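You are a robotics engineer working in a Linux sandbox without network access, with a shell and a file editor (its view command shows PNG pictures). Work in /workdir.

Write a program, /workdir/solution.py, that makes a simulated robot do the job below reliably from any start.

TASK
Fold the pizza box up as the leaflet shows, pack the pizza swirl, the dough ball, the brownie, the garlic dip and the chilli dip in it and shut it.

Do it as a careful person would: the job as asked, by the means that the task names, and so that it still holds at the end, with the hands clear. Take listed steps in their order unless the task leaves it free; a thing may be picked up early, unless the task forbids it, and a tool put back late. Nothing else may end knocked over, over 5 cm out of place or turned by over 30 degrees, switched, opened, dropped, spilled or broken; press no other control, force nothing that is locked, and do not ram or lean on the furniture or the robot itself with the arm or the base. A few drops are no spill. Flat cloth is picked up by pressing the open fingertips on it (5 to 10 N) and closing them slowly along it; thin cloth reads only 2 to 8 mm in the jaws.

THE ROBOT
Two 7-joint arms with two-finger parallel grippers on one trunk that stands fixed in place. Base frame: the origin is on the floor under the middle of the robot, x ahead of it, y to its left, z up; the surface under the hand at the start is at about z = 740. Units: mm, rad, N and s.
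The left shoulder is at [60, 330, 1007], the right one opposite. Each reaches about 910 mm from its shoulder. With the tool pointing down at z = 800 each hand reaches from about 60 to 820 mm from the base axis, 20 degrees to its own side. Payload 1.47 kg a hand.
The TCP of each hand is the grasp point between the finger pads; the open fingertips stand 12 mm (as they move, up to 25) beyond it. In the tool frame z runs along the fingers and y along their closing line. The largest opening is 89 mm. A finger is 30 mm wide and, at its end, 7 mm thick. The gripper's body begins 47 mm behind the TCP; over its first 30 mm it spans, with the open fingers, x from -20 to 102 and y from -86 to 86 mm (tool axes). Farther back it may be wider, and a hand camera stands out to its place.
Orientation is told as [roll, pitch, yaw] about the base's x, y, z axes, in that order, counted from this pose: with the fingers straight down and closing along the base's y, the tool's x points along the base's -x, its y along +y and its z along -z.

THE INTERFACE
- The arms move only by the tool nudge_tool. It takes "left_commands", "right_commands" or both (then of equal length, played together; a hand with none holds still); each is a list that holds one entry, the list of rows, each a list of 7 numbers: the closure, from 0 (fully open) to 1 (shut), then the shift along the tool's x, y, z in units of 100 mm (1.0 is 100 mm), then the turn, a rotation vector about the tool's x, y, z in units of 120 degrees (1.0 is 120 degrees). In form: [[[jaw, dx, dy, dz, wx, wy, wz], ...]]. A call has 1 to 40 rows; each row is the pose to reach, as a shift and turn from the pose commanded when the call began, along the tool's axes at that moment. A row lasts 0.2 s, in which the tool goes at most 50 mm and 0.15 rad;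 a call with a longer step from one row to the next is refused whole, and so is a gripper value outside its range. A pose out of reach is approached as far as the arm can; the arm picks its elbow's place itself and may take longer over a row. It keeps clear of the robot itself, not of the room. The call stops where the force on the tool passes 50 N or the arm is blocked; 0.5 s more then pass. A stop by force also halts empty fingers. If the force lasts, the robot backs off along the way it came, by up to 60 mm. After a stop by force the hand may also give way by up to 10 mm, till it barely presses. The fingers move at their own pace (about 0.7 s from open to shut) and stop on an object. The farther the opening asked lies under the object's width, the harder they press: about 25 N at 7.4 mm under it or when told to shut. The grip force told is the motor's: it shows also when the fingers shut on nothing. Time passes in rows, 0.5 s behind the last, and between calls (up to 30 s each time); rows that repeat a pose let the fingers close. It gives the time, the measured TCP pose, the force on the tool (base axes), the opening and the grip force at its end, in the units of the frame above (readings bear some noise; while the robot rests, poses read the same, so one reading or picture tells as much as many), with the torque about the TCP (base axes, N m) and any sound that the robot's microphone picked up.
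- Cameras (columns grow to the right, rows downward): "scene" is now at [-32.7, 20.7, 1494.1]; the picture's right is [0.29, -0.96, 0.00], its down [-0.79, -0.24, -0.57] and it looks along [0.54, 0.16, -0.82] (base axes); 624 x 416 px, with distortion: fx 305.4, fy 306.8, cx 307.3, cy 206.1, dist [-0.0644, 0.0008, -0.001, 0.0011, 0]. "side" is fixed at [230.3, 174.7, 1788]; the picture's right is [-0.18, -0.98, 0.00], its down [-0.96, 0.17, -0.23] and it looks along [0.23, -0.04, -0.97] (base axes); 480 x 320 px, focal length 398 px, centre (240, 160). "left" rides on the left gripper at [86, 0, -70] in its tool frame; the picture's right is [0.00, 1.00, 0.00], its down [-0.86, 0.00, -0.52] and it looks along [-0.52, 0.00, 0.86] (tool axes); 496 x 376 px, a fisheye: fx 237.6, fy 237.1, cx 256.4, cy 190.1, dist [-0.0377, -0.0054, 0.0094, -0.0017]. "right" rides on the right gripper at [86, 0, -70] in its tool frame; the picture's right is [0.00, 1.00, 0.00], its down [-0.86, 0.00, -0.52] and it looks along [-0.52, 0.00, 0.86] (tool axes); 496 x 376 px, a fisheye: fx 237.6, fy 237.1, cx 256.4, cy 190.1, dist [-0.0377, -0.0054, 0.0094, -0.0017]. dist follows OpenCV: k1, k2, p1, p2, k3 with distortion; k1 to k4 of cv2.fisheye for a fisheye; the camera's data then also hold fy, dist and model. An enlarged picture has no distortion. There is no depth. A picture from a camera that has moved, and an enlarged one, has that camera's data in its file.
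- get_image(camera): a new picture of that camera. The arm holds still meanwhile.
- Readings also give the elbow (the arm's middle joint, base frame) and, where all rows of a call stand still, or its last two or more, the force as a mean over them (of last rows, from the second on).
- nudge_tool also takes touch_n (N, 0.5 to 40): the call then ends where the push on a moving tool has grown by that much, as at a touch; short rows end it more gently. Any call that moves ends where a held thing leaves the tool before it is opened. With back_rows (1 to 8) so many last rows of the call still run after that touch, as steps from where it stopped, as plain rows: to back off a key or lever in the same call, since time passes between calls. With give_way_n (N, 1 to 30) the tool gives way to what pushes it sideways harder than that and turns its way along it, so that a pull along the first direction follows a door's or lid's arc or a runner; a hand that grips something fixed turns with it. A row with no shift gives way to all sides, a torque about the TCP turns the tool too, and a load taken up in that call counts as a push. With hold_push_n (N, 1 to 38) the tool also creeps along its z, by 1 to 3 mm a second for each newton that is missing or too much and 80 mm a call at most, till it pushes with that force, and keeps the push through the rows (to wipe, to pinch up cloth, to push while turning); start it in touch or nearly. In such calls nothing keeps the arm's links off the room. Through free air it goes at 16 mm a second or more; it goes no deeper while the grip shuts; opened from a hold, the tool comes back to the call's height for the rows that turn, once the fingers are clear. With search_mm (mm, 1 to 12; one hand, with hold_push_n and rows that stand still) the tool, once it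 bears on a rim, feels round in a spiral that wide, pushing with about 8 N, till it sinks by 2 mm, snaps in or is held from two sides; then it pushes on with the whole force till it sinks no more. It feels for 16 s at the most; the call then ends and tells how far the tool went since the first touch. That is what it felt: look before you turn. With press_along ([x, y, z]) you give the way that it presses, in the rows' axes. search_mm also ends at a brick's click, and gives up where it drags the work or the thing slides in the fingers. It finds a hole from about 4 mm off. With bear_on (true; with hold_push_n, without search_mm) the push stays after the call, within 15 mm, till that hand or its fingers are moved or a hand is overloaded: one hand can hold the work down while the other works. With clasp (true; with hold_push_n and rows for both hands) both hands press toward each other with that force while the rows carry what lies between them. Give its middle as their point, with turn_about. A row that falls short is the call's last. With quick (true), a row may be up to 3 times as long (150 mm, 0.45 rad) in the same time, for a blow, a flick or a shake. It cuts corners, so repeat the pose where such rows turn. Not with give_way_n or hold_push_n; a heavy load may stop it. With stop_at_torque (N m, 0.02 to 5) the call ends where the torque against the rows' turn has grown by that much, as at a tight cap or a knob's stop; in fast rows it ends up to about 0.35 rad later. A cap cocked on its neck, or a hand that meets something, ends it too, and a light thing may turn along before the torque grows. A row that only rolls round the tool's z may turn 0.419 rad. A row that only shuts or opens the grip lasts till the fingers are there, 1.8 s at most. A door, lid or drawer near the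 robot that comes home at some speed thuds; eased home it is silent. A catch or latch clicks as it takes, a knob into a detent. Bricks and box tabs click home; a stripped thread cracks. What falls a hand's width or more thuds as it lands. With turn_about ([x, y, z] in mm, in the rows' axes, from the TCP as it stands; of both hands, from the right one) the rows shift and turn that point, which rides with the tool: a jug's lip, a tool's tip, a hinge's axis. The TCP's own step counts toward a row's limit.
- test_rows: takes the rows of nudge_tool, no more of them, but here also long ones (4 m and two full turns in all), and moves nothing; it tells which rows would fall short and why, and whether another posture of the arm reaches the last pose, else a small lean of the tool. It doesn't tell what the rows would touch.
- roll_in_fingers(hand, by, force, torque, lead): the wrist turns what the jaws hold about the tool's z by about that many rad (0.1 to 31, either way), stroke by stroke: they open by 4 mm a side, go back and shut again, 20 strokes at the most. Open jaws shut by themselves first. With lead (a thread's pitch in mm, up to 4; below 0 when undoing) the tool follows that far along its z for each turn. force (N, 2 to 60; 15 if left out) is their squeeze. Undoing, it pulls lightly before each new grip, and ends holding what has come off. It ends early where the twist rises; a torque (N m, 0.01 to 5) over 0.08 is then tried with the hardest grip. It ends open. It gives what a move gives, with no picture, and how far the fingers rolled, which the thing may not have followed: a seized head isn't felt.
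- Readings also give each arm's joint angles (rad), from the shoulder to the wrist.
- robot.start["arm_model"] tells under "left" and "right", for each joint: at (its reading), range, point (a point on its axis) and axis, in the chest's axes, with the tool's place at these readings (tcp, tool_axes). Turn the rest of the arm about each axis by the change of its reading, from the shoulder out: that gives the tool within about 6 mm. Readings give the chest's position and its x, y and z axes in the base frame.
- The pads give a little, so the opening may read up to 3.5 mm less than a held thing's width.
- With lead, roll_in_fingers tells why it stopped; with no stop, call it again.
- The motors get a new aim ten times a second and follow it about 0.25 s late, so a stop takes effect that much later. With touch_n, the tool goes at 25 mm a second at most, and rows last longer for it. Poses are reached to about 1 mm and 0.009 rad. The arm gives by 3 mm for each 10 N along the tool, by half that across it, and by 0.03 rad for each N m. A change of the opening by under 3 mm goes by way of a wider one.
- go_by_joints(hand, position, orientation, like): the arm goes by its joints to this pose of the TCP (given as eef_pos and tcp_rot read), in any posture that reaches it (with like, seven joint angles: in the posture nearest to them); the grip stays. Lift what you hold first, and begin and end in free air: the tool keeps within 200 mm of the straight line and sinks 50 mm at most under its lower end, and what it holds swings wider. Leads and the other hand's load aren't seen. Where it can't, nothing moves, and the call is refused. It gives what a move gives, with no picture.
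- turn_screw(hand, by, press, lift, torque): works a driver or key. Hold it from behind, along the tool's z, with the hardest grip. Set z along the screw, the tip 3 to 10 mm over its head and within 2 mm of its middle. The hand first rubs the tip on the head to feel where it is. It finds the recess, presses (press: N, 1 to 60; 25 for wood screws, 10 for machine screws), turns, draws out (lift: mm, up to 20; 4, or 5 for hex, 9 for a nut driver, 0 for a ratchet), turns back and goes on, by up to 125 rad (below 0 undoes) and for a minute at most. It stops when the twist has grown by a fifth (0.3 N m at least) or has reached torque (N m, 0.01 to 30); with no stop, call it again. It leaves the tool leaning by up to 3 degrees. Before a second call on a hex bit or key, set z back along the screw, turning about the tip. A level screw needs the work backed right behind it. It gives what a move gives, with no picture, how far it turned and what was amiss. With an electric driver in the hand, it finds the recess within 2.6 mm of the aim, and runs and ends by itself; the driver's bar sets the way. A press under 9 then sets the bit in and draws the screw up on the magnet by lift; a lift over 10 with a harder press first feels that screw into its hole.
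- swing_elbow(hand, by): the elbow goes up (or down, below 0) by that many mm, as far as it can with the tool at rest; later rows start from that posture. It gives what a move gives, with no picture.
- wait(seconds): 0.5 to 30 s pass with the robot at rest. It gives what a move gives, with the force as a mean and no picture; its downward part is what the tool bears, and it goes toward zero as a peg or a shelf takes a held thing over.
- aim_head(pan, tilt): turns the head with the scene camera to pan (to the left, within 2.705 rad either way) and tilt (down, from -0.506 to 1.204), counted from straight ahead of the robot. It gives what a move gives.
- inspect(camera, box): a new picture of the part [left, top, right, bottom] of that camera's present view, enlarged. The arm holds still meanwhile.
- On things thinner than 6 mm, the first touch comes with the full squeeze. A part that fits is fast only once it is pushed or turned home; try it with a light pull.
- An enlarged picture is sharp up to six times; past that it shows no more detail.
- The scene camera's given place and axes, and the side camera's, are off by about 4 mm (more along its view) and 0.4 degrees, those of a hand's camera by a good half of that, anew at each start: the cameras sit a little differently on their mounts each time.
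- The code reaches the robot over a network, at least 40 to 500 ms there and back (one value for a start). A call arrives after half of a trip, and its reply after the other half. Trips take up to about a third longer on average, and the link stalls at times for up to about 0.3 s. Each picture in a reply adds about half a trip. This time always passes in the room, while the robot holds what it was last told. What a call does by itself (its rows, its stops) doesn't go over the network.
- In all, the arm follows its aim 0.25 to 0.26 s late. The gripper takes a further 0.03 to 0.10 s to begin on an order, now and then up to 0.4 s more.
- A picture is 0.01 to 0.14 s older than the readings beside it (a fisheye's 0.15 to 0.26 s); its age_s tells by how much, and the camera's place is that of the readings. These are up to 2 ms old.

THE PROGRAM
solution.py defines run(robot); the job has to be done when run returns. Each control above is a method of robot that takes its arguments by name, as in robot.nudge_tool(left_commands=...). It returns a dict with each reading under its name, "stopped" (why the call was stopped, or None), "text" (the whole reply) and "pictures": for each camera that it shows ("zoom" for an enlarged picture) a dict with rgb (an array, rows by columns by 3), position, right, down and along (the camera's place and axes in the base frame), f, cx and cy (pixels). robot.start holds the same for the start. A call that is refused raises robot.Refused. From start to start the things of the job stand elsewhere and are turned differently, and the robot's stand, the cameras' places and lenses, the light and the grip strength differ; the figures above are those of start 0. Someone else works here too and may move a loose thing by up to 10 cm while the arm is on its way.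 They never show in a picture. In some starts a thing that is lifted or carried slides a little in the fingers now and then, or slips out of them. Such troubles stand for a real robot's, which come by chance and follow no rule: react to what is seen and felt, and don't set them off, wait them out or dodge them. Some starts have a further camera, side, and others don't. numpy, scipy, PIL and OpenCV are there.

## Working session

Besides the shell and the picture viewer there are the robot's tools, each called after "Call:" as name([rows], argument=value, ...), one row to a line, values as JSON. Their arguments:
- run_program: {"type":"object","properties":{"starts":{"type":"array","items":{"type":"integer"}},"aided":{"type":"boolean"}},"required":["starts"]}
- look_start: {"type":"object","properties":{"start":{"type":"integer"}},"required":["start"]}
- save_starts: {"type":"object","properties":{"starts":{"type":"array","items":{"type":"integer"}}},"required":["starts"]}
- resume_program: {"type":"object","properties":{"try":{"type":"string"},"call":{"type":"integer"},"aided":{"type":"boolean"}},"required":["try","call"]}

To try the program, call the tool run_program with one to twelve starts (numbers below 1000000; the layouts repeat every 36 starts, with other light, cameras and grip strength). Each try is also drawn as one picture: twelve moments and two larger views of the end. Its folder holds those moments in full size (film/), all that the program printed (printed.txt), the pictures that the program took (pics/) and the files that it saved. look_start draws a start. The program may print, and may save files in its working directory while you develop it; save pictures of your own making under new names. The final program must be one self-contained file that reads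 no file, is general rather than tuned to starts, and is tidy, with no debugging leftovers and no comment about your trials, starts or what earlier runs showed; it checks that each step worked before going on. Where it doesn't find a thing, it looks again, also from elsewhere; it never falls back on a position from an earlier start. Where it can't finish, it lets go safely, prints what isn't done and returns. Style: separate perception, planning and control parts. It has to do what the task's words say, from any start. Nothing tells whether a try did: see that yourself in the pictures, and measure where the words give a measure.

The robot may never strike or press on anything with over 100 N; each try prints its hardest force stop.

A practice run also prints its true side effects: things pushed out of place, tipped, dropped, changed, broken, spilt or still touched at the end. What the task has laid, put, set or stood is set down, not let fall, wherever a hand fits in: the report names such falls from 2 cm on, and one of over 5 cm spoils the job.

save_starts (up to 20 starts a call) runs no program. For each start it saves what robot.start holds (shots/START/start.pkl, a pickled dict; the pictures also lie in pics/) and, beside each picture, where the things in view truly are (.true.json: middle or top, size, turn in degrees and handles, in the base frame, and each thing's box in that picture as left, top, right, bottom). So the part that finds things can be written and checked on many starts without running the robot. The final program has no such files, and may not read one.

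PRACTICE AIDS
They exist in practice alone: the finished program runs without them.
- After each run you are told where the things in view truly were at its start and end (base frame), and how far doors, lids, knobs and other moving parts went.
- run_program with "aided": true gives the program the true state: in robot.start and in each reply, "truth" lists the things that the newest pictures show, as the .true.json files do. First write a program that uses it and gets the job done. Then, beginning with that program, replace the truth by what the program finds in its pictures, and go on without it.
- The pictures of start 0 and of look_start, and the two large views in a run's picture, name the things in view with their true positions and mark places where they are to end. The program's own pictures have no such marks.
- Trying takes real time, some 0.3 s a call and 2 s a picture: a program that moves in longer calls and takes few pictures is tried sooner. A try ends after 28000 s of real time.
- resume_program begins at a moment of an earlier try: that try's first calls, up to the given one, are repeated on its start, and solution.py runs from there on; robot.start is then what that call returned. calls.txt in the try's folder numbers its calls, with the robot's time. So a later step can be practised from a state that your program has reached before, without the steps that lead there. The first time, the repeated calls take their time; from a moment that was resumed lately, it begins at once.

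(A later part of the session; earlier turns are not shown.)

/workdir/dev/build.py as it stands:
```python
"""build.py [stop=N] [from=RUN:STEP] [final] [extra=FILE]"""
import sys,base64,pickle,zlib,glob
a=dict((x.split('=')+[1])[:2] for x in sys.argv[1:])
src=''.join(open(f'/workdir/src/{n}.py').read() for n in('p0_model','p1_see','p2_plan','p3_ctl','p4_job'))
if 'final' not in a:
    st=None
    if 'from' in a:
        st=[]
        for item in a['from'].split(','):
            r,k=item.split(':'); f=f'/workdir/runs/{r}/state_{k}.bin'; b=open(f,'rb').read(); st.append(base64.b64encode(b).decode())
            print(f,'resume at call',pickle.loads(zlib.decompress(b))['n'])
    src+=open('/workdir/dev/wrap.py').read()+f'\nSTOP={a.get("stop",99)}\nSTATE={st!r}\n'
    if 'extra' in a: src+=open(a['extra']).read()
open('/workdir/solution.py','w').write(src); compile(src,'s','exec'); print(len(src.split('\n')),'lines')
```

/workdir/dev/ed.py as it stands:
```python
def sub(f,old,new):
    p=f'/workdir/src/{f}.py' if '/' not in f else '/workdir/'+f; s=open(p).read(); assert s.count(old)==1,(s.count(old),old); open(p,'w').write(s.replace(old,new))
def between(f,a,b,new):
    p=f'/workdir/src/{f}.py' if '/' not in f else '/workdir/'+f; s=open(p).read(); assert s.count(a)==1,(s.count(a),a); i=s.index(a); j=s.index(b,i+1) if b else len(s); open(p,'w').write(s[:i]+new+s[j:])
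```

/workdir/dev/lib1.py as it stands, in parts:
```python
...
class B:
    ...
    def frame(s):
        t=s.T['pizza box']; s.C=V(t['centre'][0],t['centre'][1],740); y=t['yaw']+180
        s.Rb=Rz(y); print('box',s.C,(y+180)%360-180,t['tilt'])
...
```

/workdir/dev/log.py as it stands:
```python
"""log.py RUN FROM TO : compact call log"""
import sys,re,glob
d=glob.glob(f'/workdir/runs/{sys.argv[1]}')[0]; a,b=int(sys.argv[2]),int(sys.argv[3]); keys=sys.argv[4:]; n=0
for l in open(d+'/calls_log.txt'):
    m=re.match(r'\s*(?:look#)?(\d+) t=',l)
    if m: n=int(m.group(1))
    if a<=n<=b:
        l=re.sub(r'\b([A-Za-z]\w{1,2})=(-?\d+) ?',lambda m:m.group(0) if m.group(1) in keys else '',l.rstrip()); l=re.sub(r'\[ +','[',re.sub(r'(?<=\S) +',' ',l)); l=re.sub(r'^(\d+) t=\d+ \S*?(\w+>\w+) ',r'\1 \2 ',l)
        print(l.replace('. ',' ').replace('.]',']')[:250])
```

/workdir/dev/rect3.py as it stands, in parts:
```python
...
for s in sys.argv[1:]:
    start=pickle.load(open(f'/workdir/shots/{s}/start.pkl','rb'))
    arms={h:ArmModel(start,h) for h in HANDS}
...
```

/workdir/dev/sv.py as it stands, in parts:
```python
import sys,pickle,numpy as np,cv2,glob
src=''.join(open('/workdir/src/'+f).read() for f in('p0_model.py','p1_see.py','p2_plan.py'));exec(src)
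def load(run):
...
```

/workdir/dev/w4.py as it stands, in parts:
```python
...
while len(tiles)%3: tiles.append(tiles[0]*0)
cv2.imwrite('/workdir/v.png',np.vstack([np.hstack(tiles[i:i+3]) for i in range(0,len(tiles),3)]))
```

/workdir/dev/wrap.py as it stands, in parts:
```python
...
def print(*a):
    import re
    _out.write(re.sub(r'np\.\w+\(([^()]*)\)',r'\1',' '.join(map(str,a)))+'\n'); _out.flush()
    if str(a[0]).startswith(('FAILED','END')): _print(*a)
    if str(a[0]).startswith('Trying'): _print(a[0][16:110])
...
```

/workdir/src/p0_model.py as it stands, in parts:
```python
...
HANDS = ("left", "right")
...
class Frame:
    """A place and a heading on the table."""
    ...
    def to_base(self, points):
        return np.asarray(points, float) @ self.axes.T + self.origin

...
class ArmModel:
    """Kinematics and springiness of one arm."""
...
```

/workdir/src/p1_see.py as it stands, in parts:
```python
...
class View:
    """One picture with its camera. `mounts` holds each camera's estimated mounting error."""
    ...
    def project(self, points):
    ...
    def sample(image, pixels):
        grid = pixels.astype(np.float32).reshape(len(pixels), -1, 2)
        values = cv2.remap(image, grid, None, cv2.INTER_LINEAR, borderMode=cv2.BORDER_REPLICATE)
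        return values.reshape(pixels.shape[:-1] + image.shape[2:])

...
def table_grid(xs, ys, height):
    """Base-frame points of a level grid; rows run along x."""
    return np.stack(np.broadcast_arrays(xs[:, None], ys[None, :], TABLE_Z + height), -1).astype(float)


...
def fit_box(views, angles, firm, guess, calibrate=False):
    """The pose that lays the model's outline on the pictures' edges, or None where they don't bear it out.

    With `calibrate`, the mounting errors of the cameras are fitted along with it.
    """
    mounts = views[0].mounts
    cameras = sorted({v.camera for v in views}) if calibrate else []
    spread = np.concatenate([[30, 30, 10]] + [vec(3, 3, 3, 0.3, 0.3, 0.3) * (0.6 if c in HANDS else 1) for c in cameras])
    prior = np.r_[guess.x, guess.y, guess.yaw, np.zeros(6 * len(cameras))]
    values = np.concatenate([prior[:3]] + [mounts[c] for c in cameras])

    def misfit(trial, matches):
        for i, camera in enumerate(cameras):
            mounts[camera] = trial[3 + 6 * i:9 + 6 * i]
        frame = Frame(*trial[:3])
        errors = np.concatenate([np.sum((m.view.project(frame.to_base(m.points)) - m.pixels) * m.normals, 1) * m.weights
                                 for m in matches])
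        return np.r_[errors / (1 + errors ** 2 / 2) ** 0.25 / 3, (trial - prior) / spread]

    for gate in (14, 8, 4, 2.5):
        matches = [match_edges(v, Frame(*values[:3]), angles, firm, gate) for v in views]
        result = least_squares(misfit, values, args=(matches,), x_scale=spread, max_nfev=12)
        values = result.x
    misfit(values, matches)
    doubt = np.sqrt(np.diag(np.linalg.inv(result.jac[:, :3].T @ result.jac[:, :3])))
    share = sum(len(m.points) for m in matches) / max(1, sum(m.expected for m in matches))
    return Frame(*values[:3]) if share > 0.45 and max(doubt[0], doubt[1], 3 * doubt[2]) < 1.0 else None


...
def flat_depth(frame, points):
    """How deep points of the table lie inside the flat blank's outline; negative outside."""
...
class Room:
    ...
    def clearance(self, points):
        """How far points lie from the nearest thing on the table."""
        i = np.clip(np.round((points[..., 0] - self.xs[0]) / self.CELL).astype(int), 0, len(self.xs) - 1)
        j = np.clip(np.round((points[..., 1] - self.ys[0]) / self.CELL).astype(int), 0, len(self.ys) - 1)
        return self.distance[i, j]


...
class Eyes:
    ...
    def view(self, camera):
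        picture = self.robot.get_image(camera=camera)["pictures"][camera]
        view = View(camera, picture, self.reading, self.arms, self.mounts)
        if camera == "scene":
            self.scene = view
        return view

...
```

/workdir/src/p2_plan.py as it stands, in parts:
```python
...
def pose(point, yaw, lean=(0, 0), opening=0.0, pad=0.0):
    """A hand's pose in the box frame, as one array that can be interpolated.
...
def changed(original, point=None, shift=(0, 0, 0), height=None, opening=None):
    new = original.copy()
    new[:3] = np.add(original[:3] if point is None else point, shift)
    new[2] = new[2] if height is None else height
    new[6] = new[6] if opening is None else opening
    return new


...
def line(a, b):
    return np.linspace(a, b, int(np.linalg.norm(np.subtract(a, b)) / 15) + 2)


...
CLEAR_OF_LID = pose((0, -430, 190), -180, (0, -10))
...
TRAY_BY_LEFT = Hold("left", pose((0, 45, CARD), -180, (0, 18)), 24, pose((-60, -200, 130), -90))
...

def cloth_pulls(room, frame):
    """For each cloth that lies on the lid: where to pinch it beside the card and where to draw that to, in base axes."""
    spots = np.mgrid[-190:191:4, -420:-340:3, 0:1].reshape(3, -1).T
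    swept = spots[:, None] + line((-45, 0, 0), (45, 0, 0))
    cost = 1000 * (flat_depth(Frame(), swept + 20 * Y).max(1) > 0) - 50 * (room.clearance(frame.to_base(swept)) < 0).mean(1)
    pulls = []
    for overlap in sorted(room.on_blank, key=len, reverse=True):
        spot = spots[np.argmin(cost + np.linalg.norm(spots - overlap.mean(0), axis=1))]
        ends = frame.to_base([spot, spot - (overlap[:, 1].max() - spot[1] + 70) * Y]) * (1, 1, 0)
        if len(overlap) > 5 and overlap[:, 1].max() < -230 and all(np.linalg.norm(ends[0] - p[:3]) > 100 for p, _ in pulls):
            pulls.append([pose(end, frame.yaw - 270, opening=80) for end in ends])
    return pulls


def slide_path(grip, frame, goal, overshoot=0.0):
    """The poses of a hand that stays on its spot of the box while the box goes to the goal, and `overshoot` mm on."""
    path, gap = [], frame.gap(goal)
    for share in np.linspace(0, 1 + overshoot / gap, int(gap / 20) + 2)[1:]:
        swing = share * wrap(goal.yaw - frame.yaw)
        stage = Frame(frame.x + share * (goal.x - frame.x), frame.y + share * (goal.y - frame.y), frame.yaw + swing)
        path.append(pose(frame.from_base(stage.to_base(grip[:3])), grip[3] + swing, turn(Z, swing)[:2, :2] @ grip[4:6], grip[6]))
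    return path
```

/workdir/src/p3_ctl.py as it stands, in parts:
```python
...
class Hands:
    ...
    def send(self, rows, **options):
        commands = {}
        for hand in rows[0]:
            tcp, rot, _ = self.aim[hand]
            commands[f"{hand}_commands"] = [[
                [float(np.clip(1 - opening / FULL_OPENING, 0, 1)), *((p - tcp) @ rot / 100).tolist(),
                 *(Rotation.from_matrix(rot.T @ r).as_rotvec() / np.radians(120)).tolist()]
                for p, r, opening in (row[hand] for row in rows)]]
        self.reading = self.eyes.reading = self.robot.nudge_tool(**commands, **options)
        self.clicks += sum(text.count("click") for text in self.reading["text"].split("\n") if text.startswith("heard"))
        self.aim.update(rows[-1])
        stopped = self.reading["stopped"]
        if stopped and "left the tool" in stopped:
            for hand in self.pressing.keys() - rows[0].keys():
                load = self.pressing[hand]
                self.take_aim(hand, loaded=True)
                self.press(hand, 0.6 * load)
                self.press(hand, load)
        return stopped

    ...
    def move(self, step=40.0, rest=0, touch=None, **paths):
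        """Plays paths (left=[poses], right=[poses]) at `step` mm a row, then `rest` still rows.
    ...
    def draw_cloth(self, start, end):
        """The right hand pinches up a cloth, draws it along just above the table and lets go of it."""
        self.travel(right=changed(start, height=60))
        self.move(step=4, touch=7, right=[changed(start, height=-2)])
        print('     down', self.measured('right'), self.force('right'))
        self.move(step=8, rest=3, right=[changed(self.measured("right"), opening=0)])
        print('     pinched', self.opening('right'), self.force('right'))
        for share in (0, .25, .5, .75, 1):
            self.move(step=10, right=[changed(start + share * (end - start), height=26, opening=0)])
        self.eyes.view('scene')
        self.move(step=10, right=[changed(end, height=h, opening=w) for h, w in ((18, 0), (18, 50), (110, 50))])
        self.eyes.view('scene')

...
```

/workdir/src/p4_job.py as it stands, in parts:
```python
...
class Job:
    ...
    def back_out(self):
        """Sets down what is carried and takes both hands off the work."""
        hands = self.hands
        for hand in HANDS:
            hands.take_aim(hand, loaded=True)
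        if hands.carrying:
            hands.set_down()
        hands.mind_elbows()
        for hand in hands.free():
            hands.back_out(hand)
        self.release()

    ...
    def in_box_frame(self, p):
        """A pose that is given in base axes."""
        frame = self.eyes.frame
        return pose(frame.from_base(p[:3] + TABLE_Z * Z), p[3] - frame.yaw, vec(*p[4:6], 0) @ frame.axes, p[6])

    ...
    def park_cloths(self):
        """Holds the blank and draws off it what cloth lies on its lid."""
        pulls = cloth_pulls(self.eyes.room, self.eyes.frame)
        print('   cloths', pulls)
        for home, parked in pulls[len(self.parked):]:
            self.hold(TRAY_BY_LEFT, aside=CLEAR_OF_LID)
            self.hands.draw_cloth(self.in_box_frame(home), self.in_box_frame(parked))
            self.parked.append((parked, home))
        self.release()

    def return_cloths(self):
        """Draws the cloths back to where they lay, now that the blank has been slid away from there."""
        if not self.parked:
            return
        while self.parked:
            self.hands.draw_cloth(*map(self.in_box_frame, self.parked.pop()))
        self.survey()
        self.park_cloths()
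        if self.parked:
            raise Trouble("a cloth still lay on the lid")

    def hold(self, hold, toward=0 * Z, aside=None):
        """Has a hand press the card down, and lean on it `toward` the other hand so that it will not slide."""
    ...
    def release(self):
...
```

```bash
cd /workdir; python dev/log.py 069_start21 21 42 k2 k3 | cut -c1-230; echo; python dev/log.py 069_start13 21 52 k2 k3 | cut -c1-230
```

```text
  look#21 t=38 [411 178.7 22.6] moved [-0.3 -0.3 -0 ] err [-1 -0.3 0.6] tilt 0
22 park_cloths>hold | L n3 [-0.2 45.4 28.5] y-180 l[0 18] w0.4 F[0.7 -0.9 -0.6] e84,314,1304
23 hold_down>touch_down | L n1 [0.2 44.4 10.4] y-180 l[-0 18] w0.4 F[-0.1 -0.4 0.1] e105,314,1304
24 hold_down>touch_down | L n8 [0 45.3 4.4] y-180 l[-0 18] w0.4 F[0 -0.2 0 ] e111,316,1297
      ! stopped in row 6 (left hand): the force on the tool changed by as much as was asked; the commanded pose now lies on the row's line, as far along as the tool got
25 press>bear | L n5 [-0.1 45.5 3.5] y-180 l[-0 18] w0.4 F[1.7 1.2 9.3] e113,310,1296
26 press>bear | L n5 [-0.2 45.5 3.1] y-180 l[-1 19] w0.4 F[1.3 -0.3 22.4] e113,313,1299
27 draw_cloth>travel | L(still) n0 [-0.1 45.6 3.1] y-180 l[-1 19] w0.4 F[1 -1 21.4] e113,313,1299 | R n16 [3.8 -398.4 61.2] y-270 l[-0 0] w80.5 F[-0.2 -0.5 -0.2] e206,-264,1256
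28 park_cloths>draw_cloth | L(still) n0 [-0.3 46.1 4.2] y-180 l[-1 19] w0.4 F[-1 1.1 4.4] e116,313,1298 | R n16 [2.5 -399.7 4.8] y-270 l[0 0] w80.7 F[0.7 0.2 2.2] e231,-253,1237
      ! stopped in row 16 (right hand): the force on the tool changed by as much as was asked; the commanded pose now lies on the row's line, as far along as the tool got
29 park_cloths>draw_cloth | L(still) n0 [-0 45.8 4.2] y-180 l[-1 19] w0.4 F[-0.4 0.8 4.3] e112,311,1297 | R n13 [2.6 -398.8 5.9] y-270 l[0 0] w4.2 F[-0.7 -0.2 2.3] e225,-252,1240
30 park_cloths>draw_cloth | L(still) n0 [-0 45.8 4.2] y-180 l[-1 19] w0.4 F[-0.2 -0.1 3.5] e112,311,1297 | R n3 [2.7 -398 25 ] y-270 l[0 0] w4.2 F[0.1 0.3 -0.3] e219,-256,1250
31 park_cloths>draw_cloth | L(still) n0 [0.3 45.4 4.1] y-180 l[-1 19] w0.4 F[0.9 0.1 2.8] e111,314,1299 | R n4 [2.2 -428.9 25.8] y-270 l[0 -0] w4.2 F[-0.5 1.2 -0.6] e225,-265,1247
32 park_cloths>draw_cloth | L(still) n0 [-0.4 46.5 4 ] y-180 l[-1 19] w0.4 F[-0.9 2.2 4.1] e112,314,1298 | R n4 [3.6 -461.5 25.9] y-270 l[0 -0] w4.2 F[-0.8 -0.1 -0.2] e231,-273,1244 k3=1
33 park_cloths>draw_cloth | L(still) n0 [0.1 45.7 4.1] y-180 l[-1 19] w0.4 F[0.7 -0.1 3.9] e108,314,1301 | R n3 [2.3 -490.8 25.1] y-270 l[0 -0] w4.2 F[-0.3 0.4 -1.1] e240,-279,1238 k3=2
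34 park_cloths>draw_cloth | L(still) n0 [0.1 45.2 4.1] y-180 l[-1 19] w0.4 F[0.8 -2.1 3 ] e115,312,1298 | R n4 [2 -519.9 25.1] y-270 l[0 -0] w4.2 F[-1.1 2.7 -0.1] e244,-289,1232 k3=2
36 park_cloths>draw_cloth | L(still) n0 [0 45.6 4.1] y-180 l[-1 19] w0.4 F[0.1 -0.7 3.9] e114,309,1301 | R n16 [1.5 -521.3 109.6] y-270 l[0 -0] w49.5 F[-0.3 0.1 0.7] e214,-297,1259 k3=1
38 release>let_go | L n5 [5.2 42.4 23 ] y-180 l[-1 19] w0.4 F[0.1 -0 -0.4] e94,316,1301 k3=1
39 park_cloths>release | L n2 [5.5 42.7 94.4] y-180 l[-1 19] w0.4 F[-0.1 -0.9 0.4] e16,317,1300 k3=1
== 2 put the cloth back
40 hover>travel | L n16 [0.6 122.1 90.5] y-180 l[-0 15] w0.4 F[-0.8 0.4 0.1] e-20,311,1293 | R n16 [0.6 -121.9 90 ] y-180 l[-0 -8] w0.1 F[0.1 -0.5 -0.2] e191,-234,1257 k3=1

  look#21 t=32 [413.1 50.3 -13.1] moved [-0.3 -0.2 -0 ] err [0.1 -0.7 -0.1] tilt 0 k2=1
22 park_cloths>hold | L n3 [-1.4 45.3 27.1] y-180 l[0 18] w0.0 F[-0.3 0.8 0.2] e157,298,1285 k2=1
23 hold_down>touch_down | L n1 [0.2 44.7 10.8] y-180 l[0 18] w0.0 F[-1 -0.6 0.9] e173,296,1280 k2=1
24 hold_down>touch_down | L n8 [1.8 45 4.2] y-180 l[0 18] w0.0 F[-0.4 0 1.4] e179,294,1276 k2=1
      ! stopped in row 6 (left hand): the force on the tool changed by as much as was asked; the commanded pose now lies on the row's line, as far along as the tool got
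25 press>bear | L n5 [1.4 45 3.5] y-180 l[-0 18] w0.0 F[2 0.3 10 ] e179,294,1276 k2=1
26 press>bear | L n5 [1.4 45 3.2] y-180 l[-1 19] w0.0 F[1.1 -0.7 23 ] e179,294,1276 k2=1
27 draw_cloth>travel | L(still) n0 [1.4 45 3.2] y-180 l[-1 19] w0.0 F[0.5 -0.6 22.7] e179,294,1276 | R n16 [24.2 -399.3 60.4] y-270 l[0 -0] w80.1 F[0 0.3 -0.1] e14,-305,1301 k2=1
28 park_cloths>draw_cloth | L(still) n0 [0.8 45.5 3.8] y-180 l[-1 19] w0.0 F[-1 0.8 3.8] e175,296,1281 | R n16 [28.8 -397.6 5.3] y-270 l[0 -0] w80.3 F[-0.3 -0.5 2.3] e87,-325,1300 k2=1 k3=-2
      ! stopped in row 16 (right hand): the force on the tool changed by as much as was asked; the commanded pose now lies on the row's line, as far along as the tool got
29 park_cloths>draw_cloth | L(still) n0 [1.3 45.3 3.9] y-180 l[-1 19] w0.0 F[1 0.6 4 ] e175,296,1281 | R n13 [29.1 -398.3 6.4] y-270 l[-0 -0] w6.5 F[-1 -0.4 3.7] e73,-320,1302 k2=1
30 park_cloths>draw_cloth | L(still) n0 [1.4 45.2 3.9] y-180 l[-1 19] w0.0 F[0.1 -0.4 3 ] e175,296,1281 | R n3 [25.4 -399.3 25.4] y-270 l[-0 0] w6.0 F[-0 0.5 -0.6] e42,-313,1304 k2=1
31 park_cloths>draw_cloth | L(still) n0 [1.3 45 4.2] y-180 l[-1 19] w0.0 F[-0.1 -0 3.7] e175,296,1281 | R n4 [26 -436.5 25.9] y-270 l[-0 0] w6.0 F[-1.1 1.7 -0.4] e40,-316,1303 k2=1
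32 park_cloths>draw_cloth | L(still) n0 [1.1 42.6 4.2] y-181 l[-1 19] w0.0 F[0.3 -3.6 4.5] e175,296,1281 | R n4 [25 -473.2 25.5] y-270 l[-0 -0] w6.0 F[0.3 6.3 -0.4] e41,-317,1302 k2=1 k3=-1
33 park_cloths>draw_cloth | L(still) n0 [2.2 45.7 4 ] y-180 l[-1 19] w0.0 F[0.7 0.6 4.9] e175,296,1281 | R n4 [26 -513 26.9] y-270 l[-0 0] w6.0 F[-0.7 0.8 0.1] e44,-324,1302 k2=1 k3=1
34 park_cloths>draw_cloth | L(still) n0 [1.3 46.1 3.8] y-180 l[-1 18] w0.0 F[-1 1.1 4.4] e175,296,1281 | R n4 [26.4 -547.4 25.3] y-270 l[0 0] w6.0 F[0 0.7 -0.6] e54,-331,1304 k2=2 k3=1
36 park_cloths>draw_cloth | L(still) n0 [1.5 46 3.8] y-180 l[-1 18] w0.0 F[0.3 0.9 3.3] e175,296,1281 | R n16 [25.4 -546.6 109.4] y-270 l[0 0] w50.0 F[-0.1 -0.2 -0.3] e-13,-292,1294 k2=1 k3=1
38 press>bear | L n6 [1.5 45.9 3.2] y-180 l[-1 19] w0.0 F[0.9 -1.7 21.2] e180,297,1278 k2=1 k3=1
39 press>bear | L n4 [1.4 45.9 3.2] y-180 l[-1 19] w0.0 F[0.5 -0.2 21.7] e180,297,1278 k2=1 k3=1
40 draw_cloth>travel | L(still) n0 [1.4 45.9 3.1] y-180 l[-1 19] w0.0 F[0.4 0.5 23 ] e180,297,1278 | R n9 [150.6 -341.4 62.2] y-270 l[-0 -0] w79.7 F[-0.8 -0.1 0.1] e142,-334,1291 k2=1 k3=1
41 park_cloths>draw_cloth | L(still) n0 [0.8 46.2 4 ] y-180 l[-1 19] w0.0 F[-2.1 -0.3 5.3] e176,294,1281 | R n17 [151.9 -342.3 7.2] y-270 l[0 -0] w79.8 F[-0.2 1.1 3.1] e181,-346,1277 k2=1 k3=1 
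      ! stopped in row 17 (right hand): the force on the tool changed by as much as was asked; the commanded pose now lies on the row's line, as far along as the tool got
42 park_cloths>draw_cloth | L(still) n0 [0.9 46.3 4 ] y-180 l[-1 19] w0.0 F[-0.8 -0.1 4.1] e176,294,1281 | R n13 [151.9 -340.9 8.2] y-270 l[-0 -0] w10.1 F[0.1 -0.7 1.4] e175,-346,1279 k2=1 k3=1 
43 park_cloths>draw_cloth | L(still) n0 [0.9 46.3 4 ] y-180 l[-1 19] w0.0 F[-1.3 0.5 3.6] e176,294,1281 | R n2 [148.7 -341.9 25.5] y-270 l[0 0] w4.7 F[0.5 -0.6 -0.4] e159,-340,1288 k2=1 k3=1 
44 park_cloths>draw_cloth | L(still) n0 [0.9 46.3 4 ] y-180 l[-1 19] w0.0 F[0.2 0.3 4 ] e176,294,1281 | R n3 [151.4 -369.4 25.3] y-270 l[-0 0] w4.7 F[0.1 0.2 -0.4] e154,-345,1288 k2=1 k3=1 
45 park_cloths>draw_cloth | L(still) n0 [0.9 46.3 4 ] y-180 l[-1 19] w0.0 F[-0.8 -0.1 3.8] e176,294,1281 | R n3 [151.1 -397.2 25.5] y-270 l[-0 0] w4.7 F[0.2 0.1 -0.8] e150,-349,1288 k2=1 k3=1 
46 park_cloths>draw_cloth | L(still) n0 [0.9 46.3 4 ] y-180 l[-1 19] w0.0 F[-0.5 0.7 4 ] e176,294,1281 | R n3 [151 -425.1 25.2] y-270 l[-0 0] w4.7 F[-0.4 0.7 0 ] e147,-352,1289 k2=1 k3=1 
47 park_cloths>draw_cloth | L(still) n0 [0.9 46.3 4 ] y-180 l[-1 19] w0.0 F[-1.3 -0.3 4.3] e176,294,1281 | R n3 [151.1 -453 25 ] y-270 l[0 0] w4.7 F[-0.2 1 0 ] e146,-358,1290 k2=1 k3=1 
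49 park_cloths>draw_cloth | L(still) n0 [1 46.3 4 ] y-180 l[-1 19] w0.0 F[-1 -0.2 5.5] e176,294,1281 | R n16 [151.7 -452 110.9] y-270 l[-0 0] w49.7 F[0.8 0.5 1.5] e92,-335,1304 k2=1 k3=1 
51 release>let_go | L n7 [11.6 45.8 36.7] y-180 l[-1 19] w0.0 F[-0.6 0.2 -1 ] e158,300,1287 k2=1 k3=1 
52 park_cloths>release | L n2 [11.1 46.1 94.2] y-180 l[-1 19] w0.0 F[0 0.4 -0.1] e113,309,1299 k2=1 k3=1 
== 2 put the cloth back
```

```bash
cd /workdir; ls runs/069_start19/pics | tr '\n' ' '; echo; grep -h 'survey\|down\|pinched' runs/069_start27/out.txt | cut -c1-200; cat > dev/w6.py <<'E'
import sys,glob,json,re,cv2,numpy as np
src=''.join(open('/workdir/src/'+f).read() for f in('p0_model.py','p1_see.py'));exec(src)
rows=[]
for run in sys.argv[1:]:
    fs=sorted(glob.glob(f'/workdir/runs/{run}/pics/*_scene.png')); d=None; tiles=[]
    s=run.split('start')[1]
    import pickle
    st=pickle.load(open(f'/workdir/shots/{s}/start.pkl','rb')); arms={h:ArmModel(st,h) for h in HANDS}
    for f in fs[:1]+fs[4:]:
        pic=dict(st['pictures']['scene'],rgb=cv2.imread(f)[...,::-1])
        v=View('scene',pic,st,arms,{'scene':np.zeros(6)})
        g=table_grid(np.arange(760,200,-2.0),np.arange(-20,-560,-2.0),10)
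        im=np.clip(v.sample(v.rgb,v.project(g))*1.4,0,255).astype(np.uint8)[...,::-1].copy()
        for k in range(0,280,50): cv2.line(im,(k,0),(k,5),(0,255,255))
        cv2.putText(im,s+' '+f.split('/')[-1][:3],(5,20),0,.5,(0,255,255)); tiles.append(im)
    tiles=(tiles+[tiles[0]*0]*7)[:7]
    rows.append(np.hstack(tiles))
cv2.imwrite('/workdir/v.png',np.vstack(rows))
E
python dev/w6.py 069_start{19,26,27}
```

```text
000_left.json 000_left.png 000_right.json 000_right.png 000_scene.json 000_scene.png 000_side.json 000_side.png 001_scene.json 001_scene.png 002_left.json 002_left.png 003_right.json 003_right.png 006_left.json 006_left.png 007_right.json 007_right.png 008_scene.json 008_scene.png 010_left.json 010_left.png 011_right.json 011_right.png 012_scene.json 012_scene.png 014_left.json 014_left.png 015_right.json 015_right.png 016_scene.json 016_scene.png 017_zoom.json 017_zoom.png 021_zoom.json 021_zoom.png 022_left.json 022_left.png 023_right.json 023_right.png 043_scene.json 043_scene.png 045_scene.json 045_scene.png 050_zoom.json 050_zoom.png 051_left.json 051_left.png 052_right.json 052_right.png 063_zoom.json 063_zoom.png 064_left.json 064_left.png 065_right.json 065_right.png 067_zoom.json 067_zoom.png 068_left.json 068_left.png 070_right.json 070_right.png 080_zoom.json 080_zoom.png 081_left.json 081_left.png 082_right.json 082_right.png 093_scene.json 093_scene.png 095_scene.json 095_scene.png 096_scene.json 096_scene.png 097_left.json 097_left.png 098_right.json 098_right.png 102_left.json 102_left.png 103_right.json 103_right.png 104_scene.json 104_scene.png 106_left.json 106_left.png 107_right.json 107_right.png 108_scene.json 108_scene.png 110_left.json 110_left.png 111_right.json 111_right.png 112_scene.json 112_scene.png 113_zoom.json 113_zoom.png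 
   survey True [467.8 180.8  25.1] (702.0, 288.0, [131]) {}
     down [ -28.9 -398.1    5.2 -269.8    0.6    0.    80.9    0. ] [-0.4 -0.2  3. ]
     pinched 4.7 [0.4 0.2 2.6]
     down [ 219.4 -560.6    4.8 -248.9    0.1    0.3   80.8    0. ] [0.3 0.5 2.4]
     pinched 7.7 [0.7 0.1 1.5]
   survey True [404.  235.9   4.2] (700.0, 288.0, []) {'red-striped towel': [597, -183, 757], 'yellow cloth': [418, -254, 760]}
```

View /workdir/v.png

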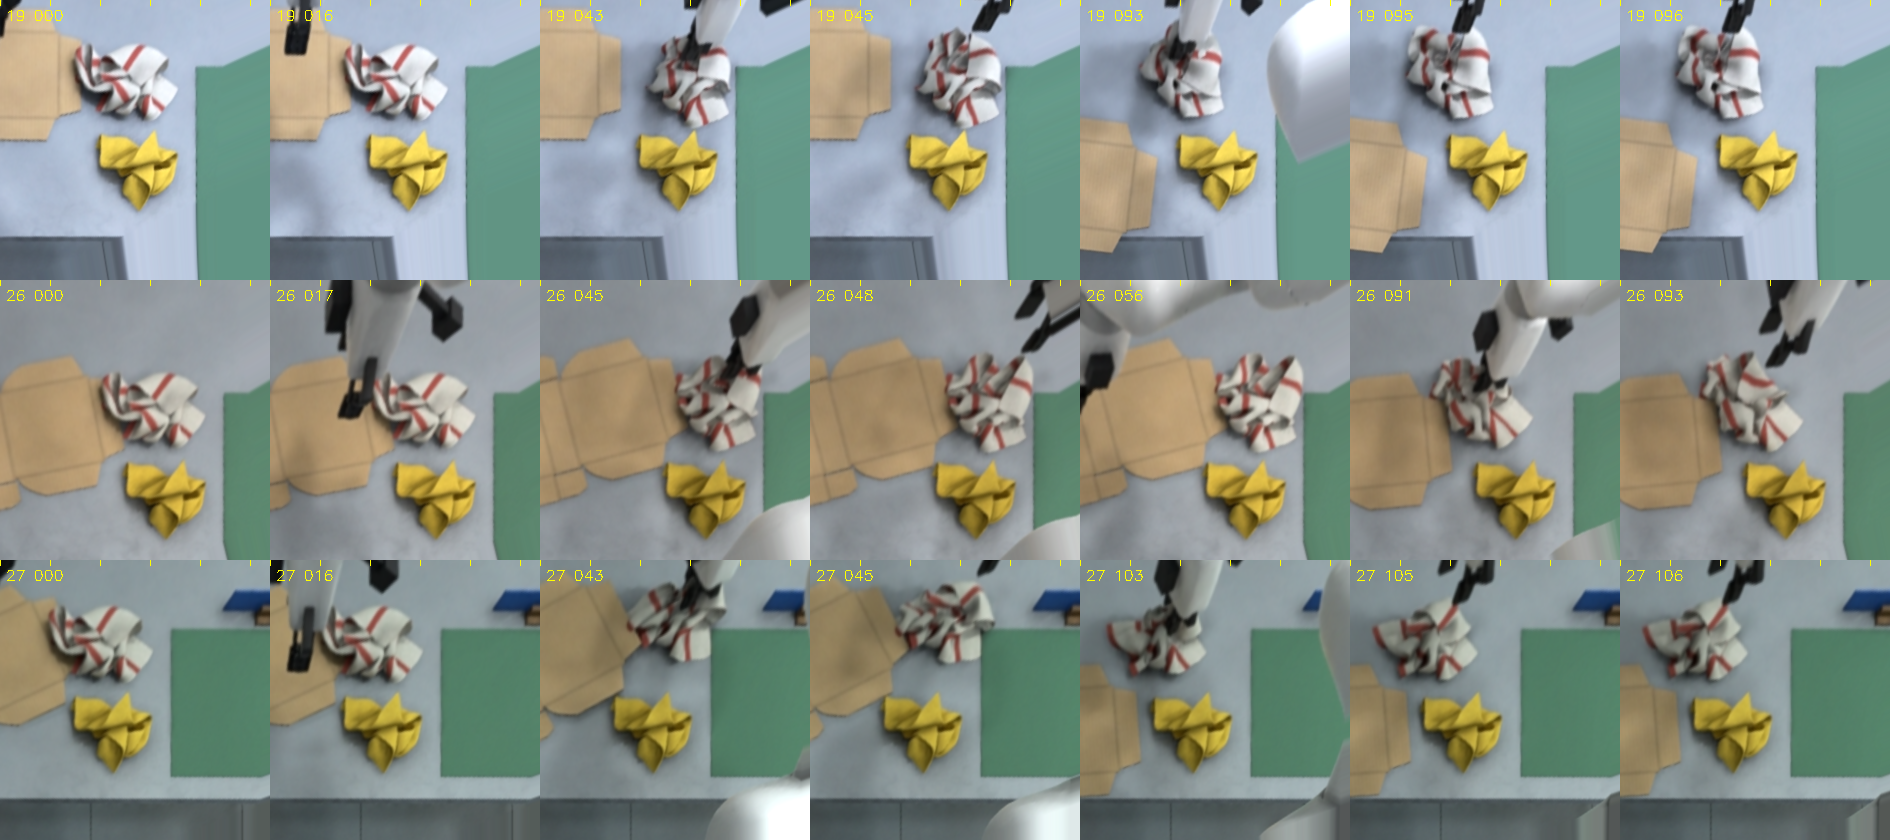

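```bash
cd /workdir; cat > /tmp/e.py <<'E'
exec(open('/workdir/dev/ed.py').read())
between('p2_plan','def cloth_pulls(room, frame):','def slide_path','''CLOTH_SLACK = 75.0

Pull = namedtuple("Pull", "start end back")


def cloth_pulls(room, frame):
    """For each cloth on the lid, in base axes: where to pinch it beside the card, and where to draw that to and back to."""
    spots = np.mgrid[-190:191:4, -420:-340:3, 0:1].reshape(3, -1).T
    swept = spots[:, None] + line((-45, 0, 0), (45, 0, 0))
    cost = 1000 * (flat_depth(Frame(), swept + 20 * Y).max(1) > 0) - 50 * (room.clearance(frame.to_base(swept)) < 0).mean(1)
    pulls = []
    for overlap in sorted(room.on_blank, key=len, reverse=True):
        spot, inmost = spots[np.argmin(cost + np.linalg.norm(spots - overlap.mean(0), axis=1))], overlap[:, 1].max()
        pull = Pull(*(pose(frame.to_base(spot - way * Y) * (1, 1, 0), frame.yaw - 270, opening=80)
                      for way in (0, inmost - spot[1] + CLOTH_SLACK, CLOTH_SLACK)))
        if len(overlap) > 5 and inmost < -230 and all(np.linalg.norm(pull.start - other.start) > 100 for other in pulls):
            pulls.append(pull)
    return pulls


''')
between('p4_job','        for home, parked in pulls[len(self.parked):]:','        self.release()','''        for pull in pulls[len(self.parked):]:
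            self.hold(TRAY_BY_LEFT, aside=CLEAR_OF_LID)
            self.hands.draw_cloth(self.in_box_frame(pull.start), self.in_box_frame(pull.end))
            self.parked.append(pull)
''')
sub('p4_job','''            self.hands.draw_cloth(*map(self.in_box_frame, self.parked.pop()))
''','''            pull = self.parked.pop()
            self.hands.draw_cloth(self.in_box_frame(pull.end), self.in_box_frame(pull.back))
''')
sub('p3_ctl','''        if stopped and "left the tool" in stopped:
''','''        if stopped and ("left the tool" in stopped or "as much as was asked" in stopped):
''')
sub('p3_ctl','''        self.eyes.view('scene')
        self.move(step=10, right=[changed(end''','''        self.move(step=10, right=[changed(end''')
sub('p3_ctl','''        self.eyes.view('scene')

''','''        self.eyes.view('scene'); print('     cloth', {k:[round(x) for x in v['centre']] for k,v in self.robot.T.items() if 'cloth' in k or 'towel' in k})

''')
sub('p4_job',"        print('   cloths', pulls)\n","        print('   cloths', [[p[:2] for p in q] for q in pulls])\n")
E
python /tmp/e.py; sed -n '/    def send/,/    def take_aim/p' src/p3_ctl.py; python dev/build.py stop=3
```

```text
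    def send(self, rows, **options):
        commands = {}
        for hand in rows[0]:
            tcp, rot, _ = self.aim[hand]
            commands[f"{hand}_commands"] = [[
                [float(np.clip(1 - opening / FULL_OPENING, 0, 1)), *((p - tcp) @ rot / 100).tolist(),
                 *(Rotation.from_matrix(rot.T @ r).as_rotvec() / np.radians(120)).tolist()]
                for p, r, opening in (row[hand] for row in rows)]]
        self.reading = self.eyes.reading = self.robot.nudge_tool(**commands, **options)
        self.clicks += sum(text.count("click") for text in self.reading["text"].split("\n") if text.startswith("heard"))
        self.aim.update(rows[-1])
        stopped = self.reading["stopped"]
        if stopped and ("left the tool" in stopped or "as much as was asked" in stopped):
            for hand in self.pressing.keys() - rows[0].keys():
                load = self.pressing[hand]
                self.take_aim(hand, loaded=True)
                self.press(hand, 0.6 * load)
                self.press(hand, load)
        return stopped

    def take_aim(self, hand, loaded=False):
1924 lines
```

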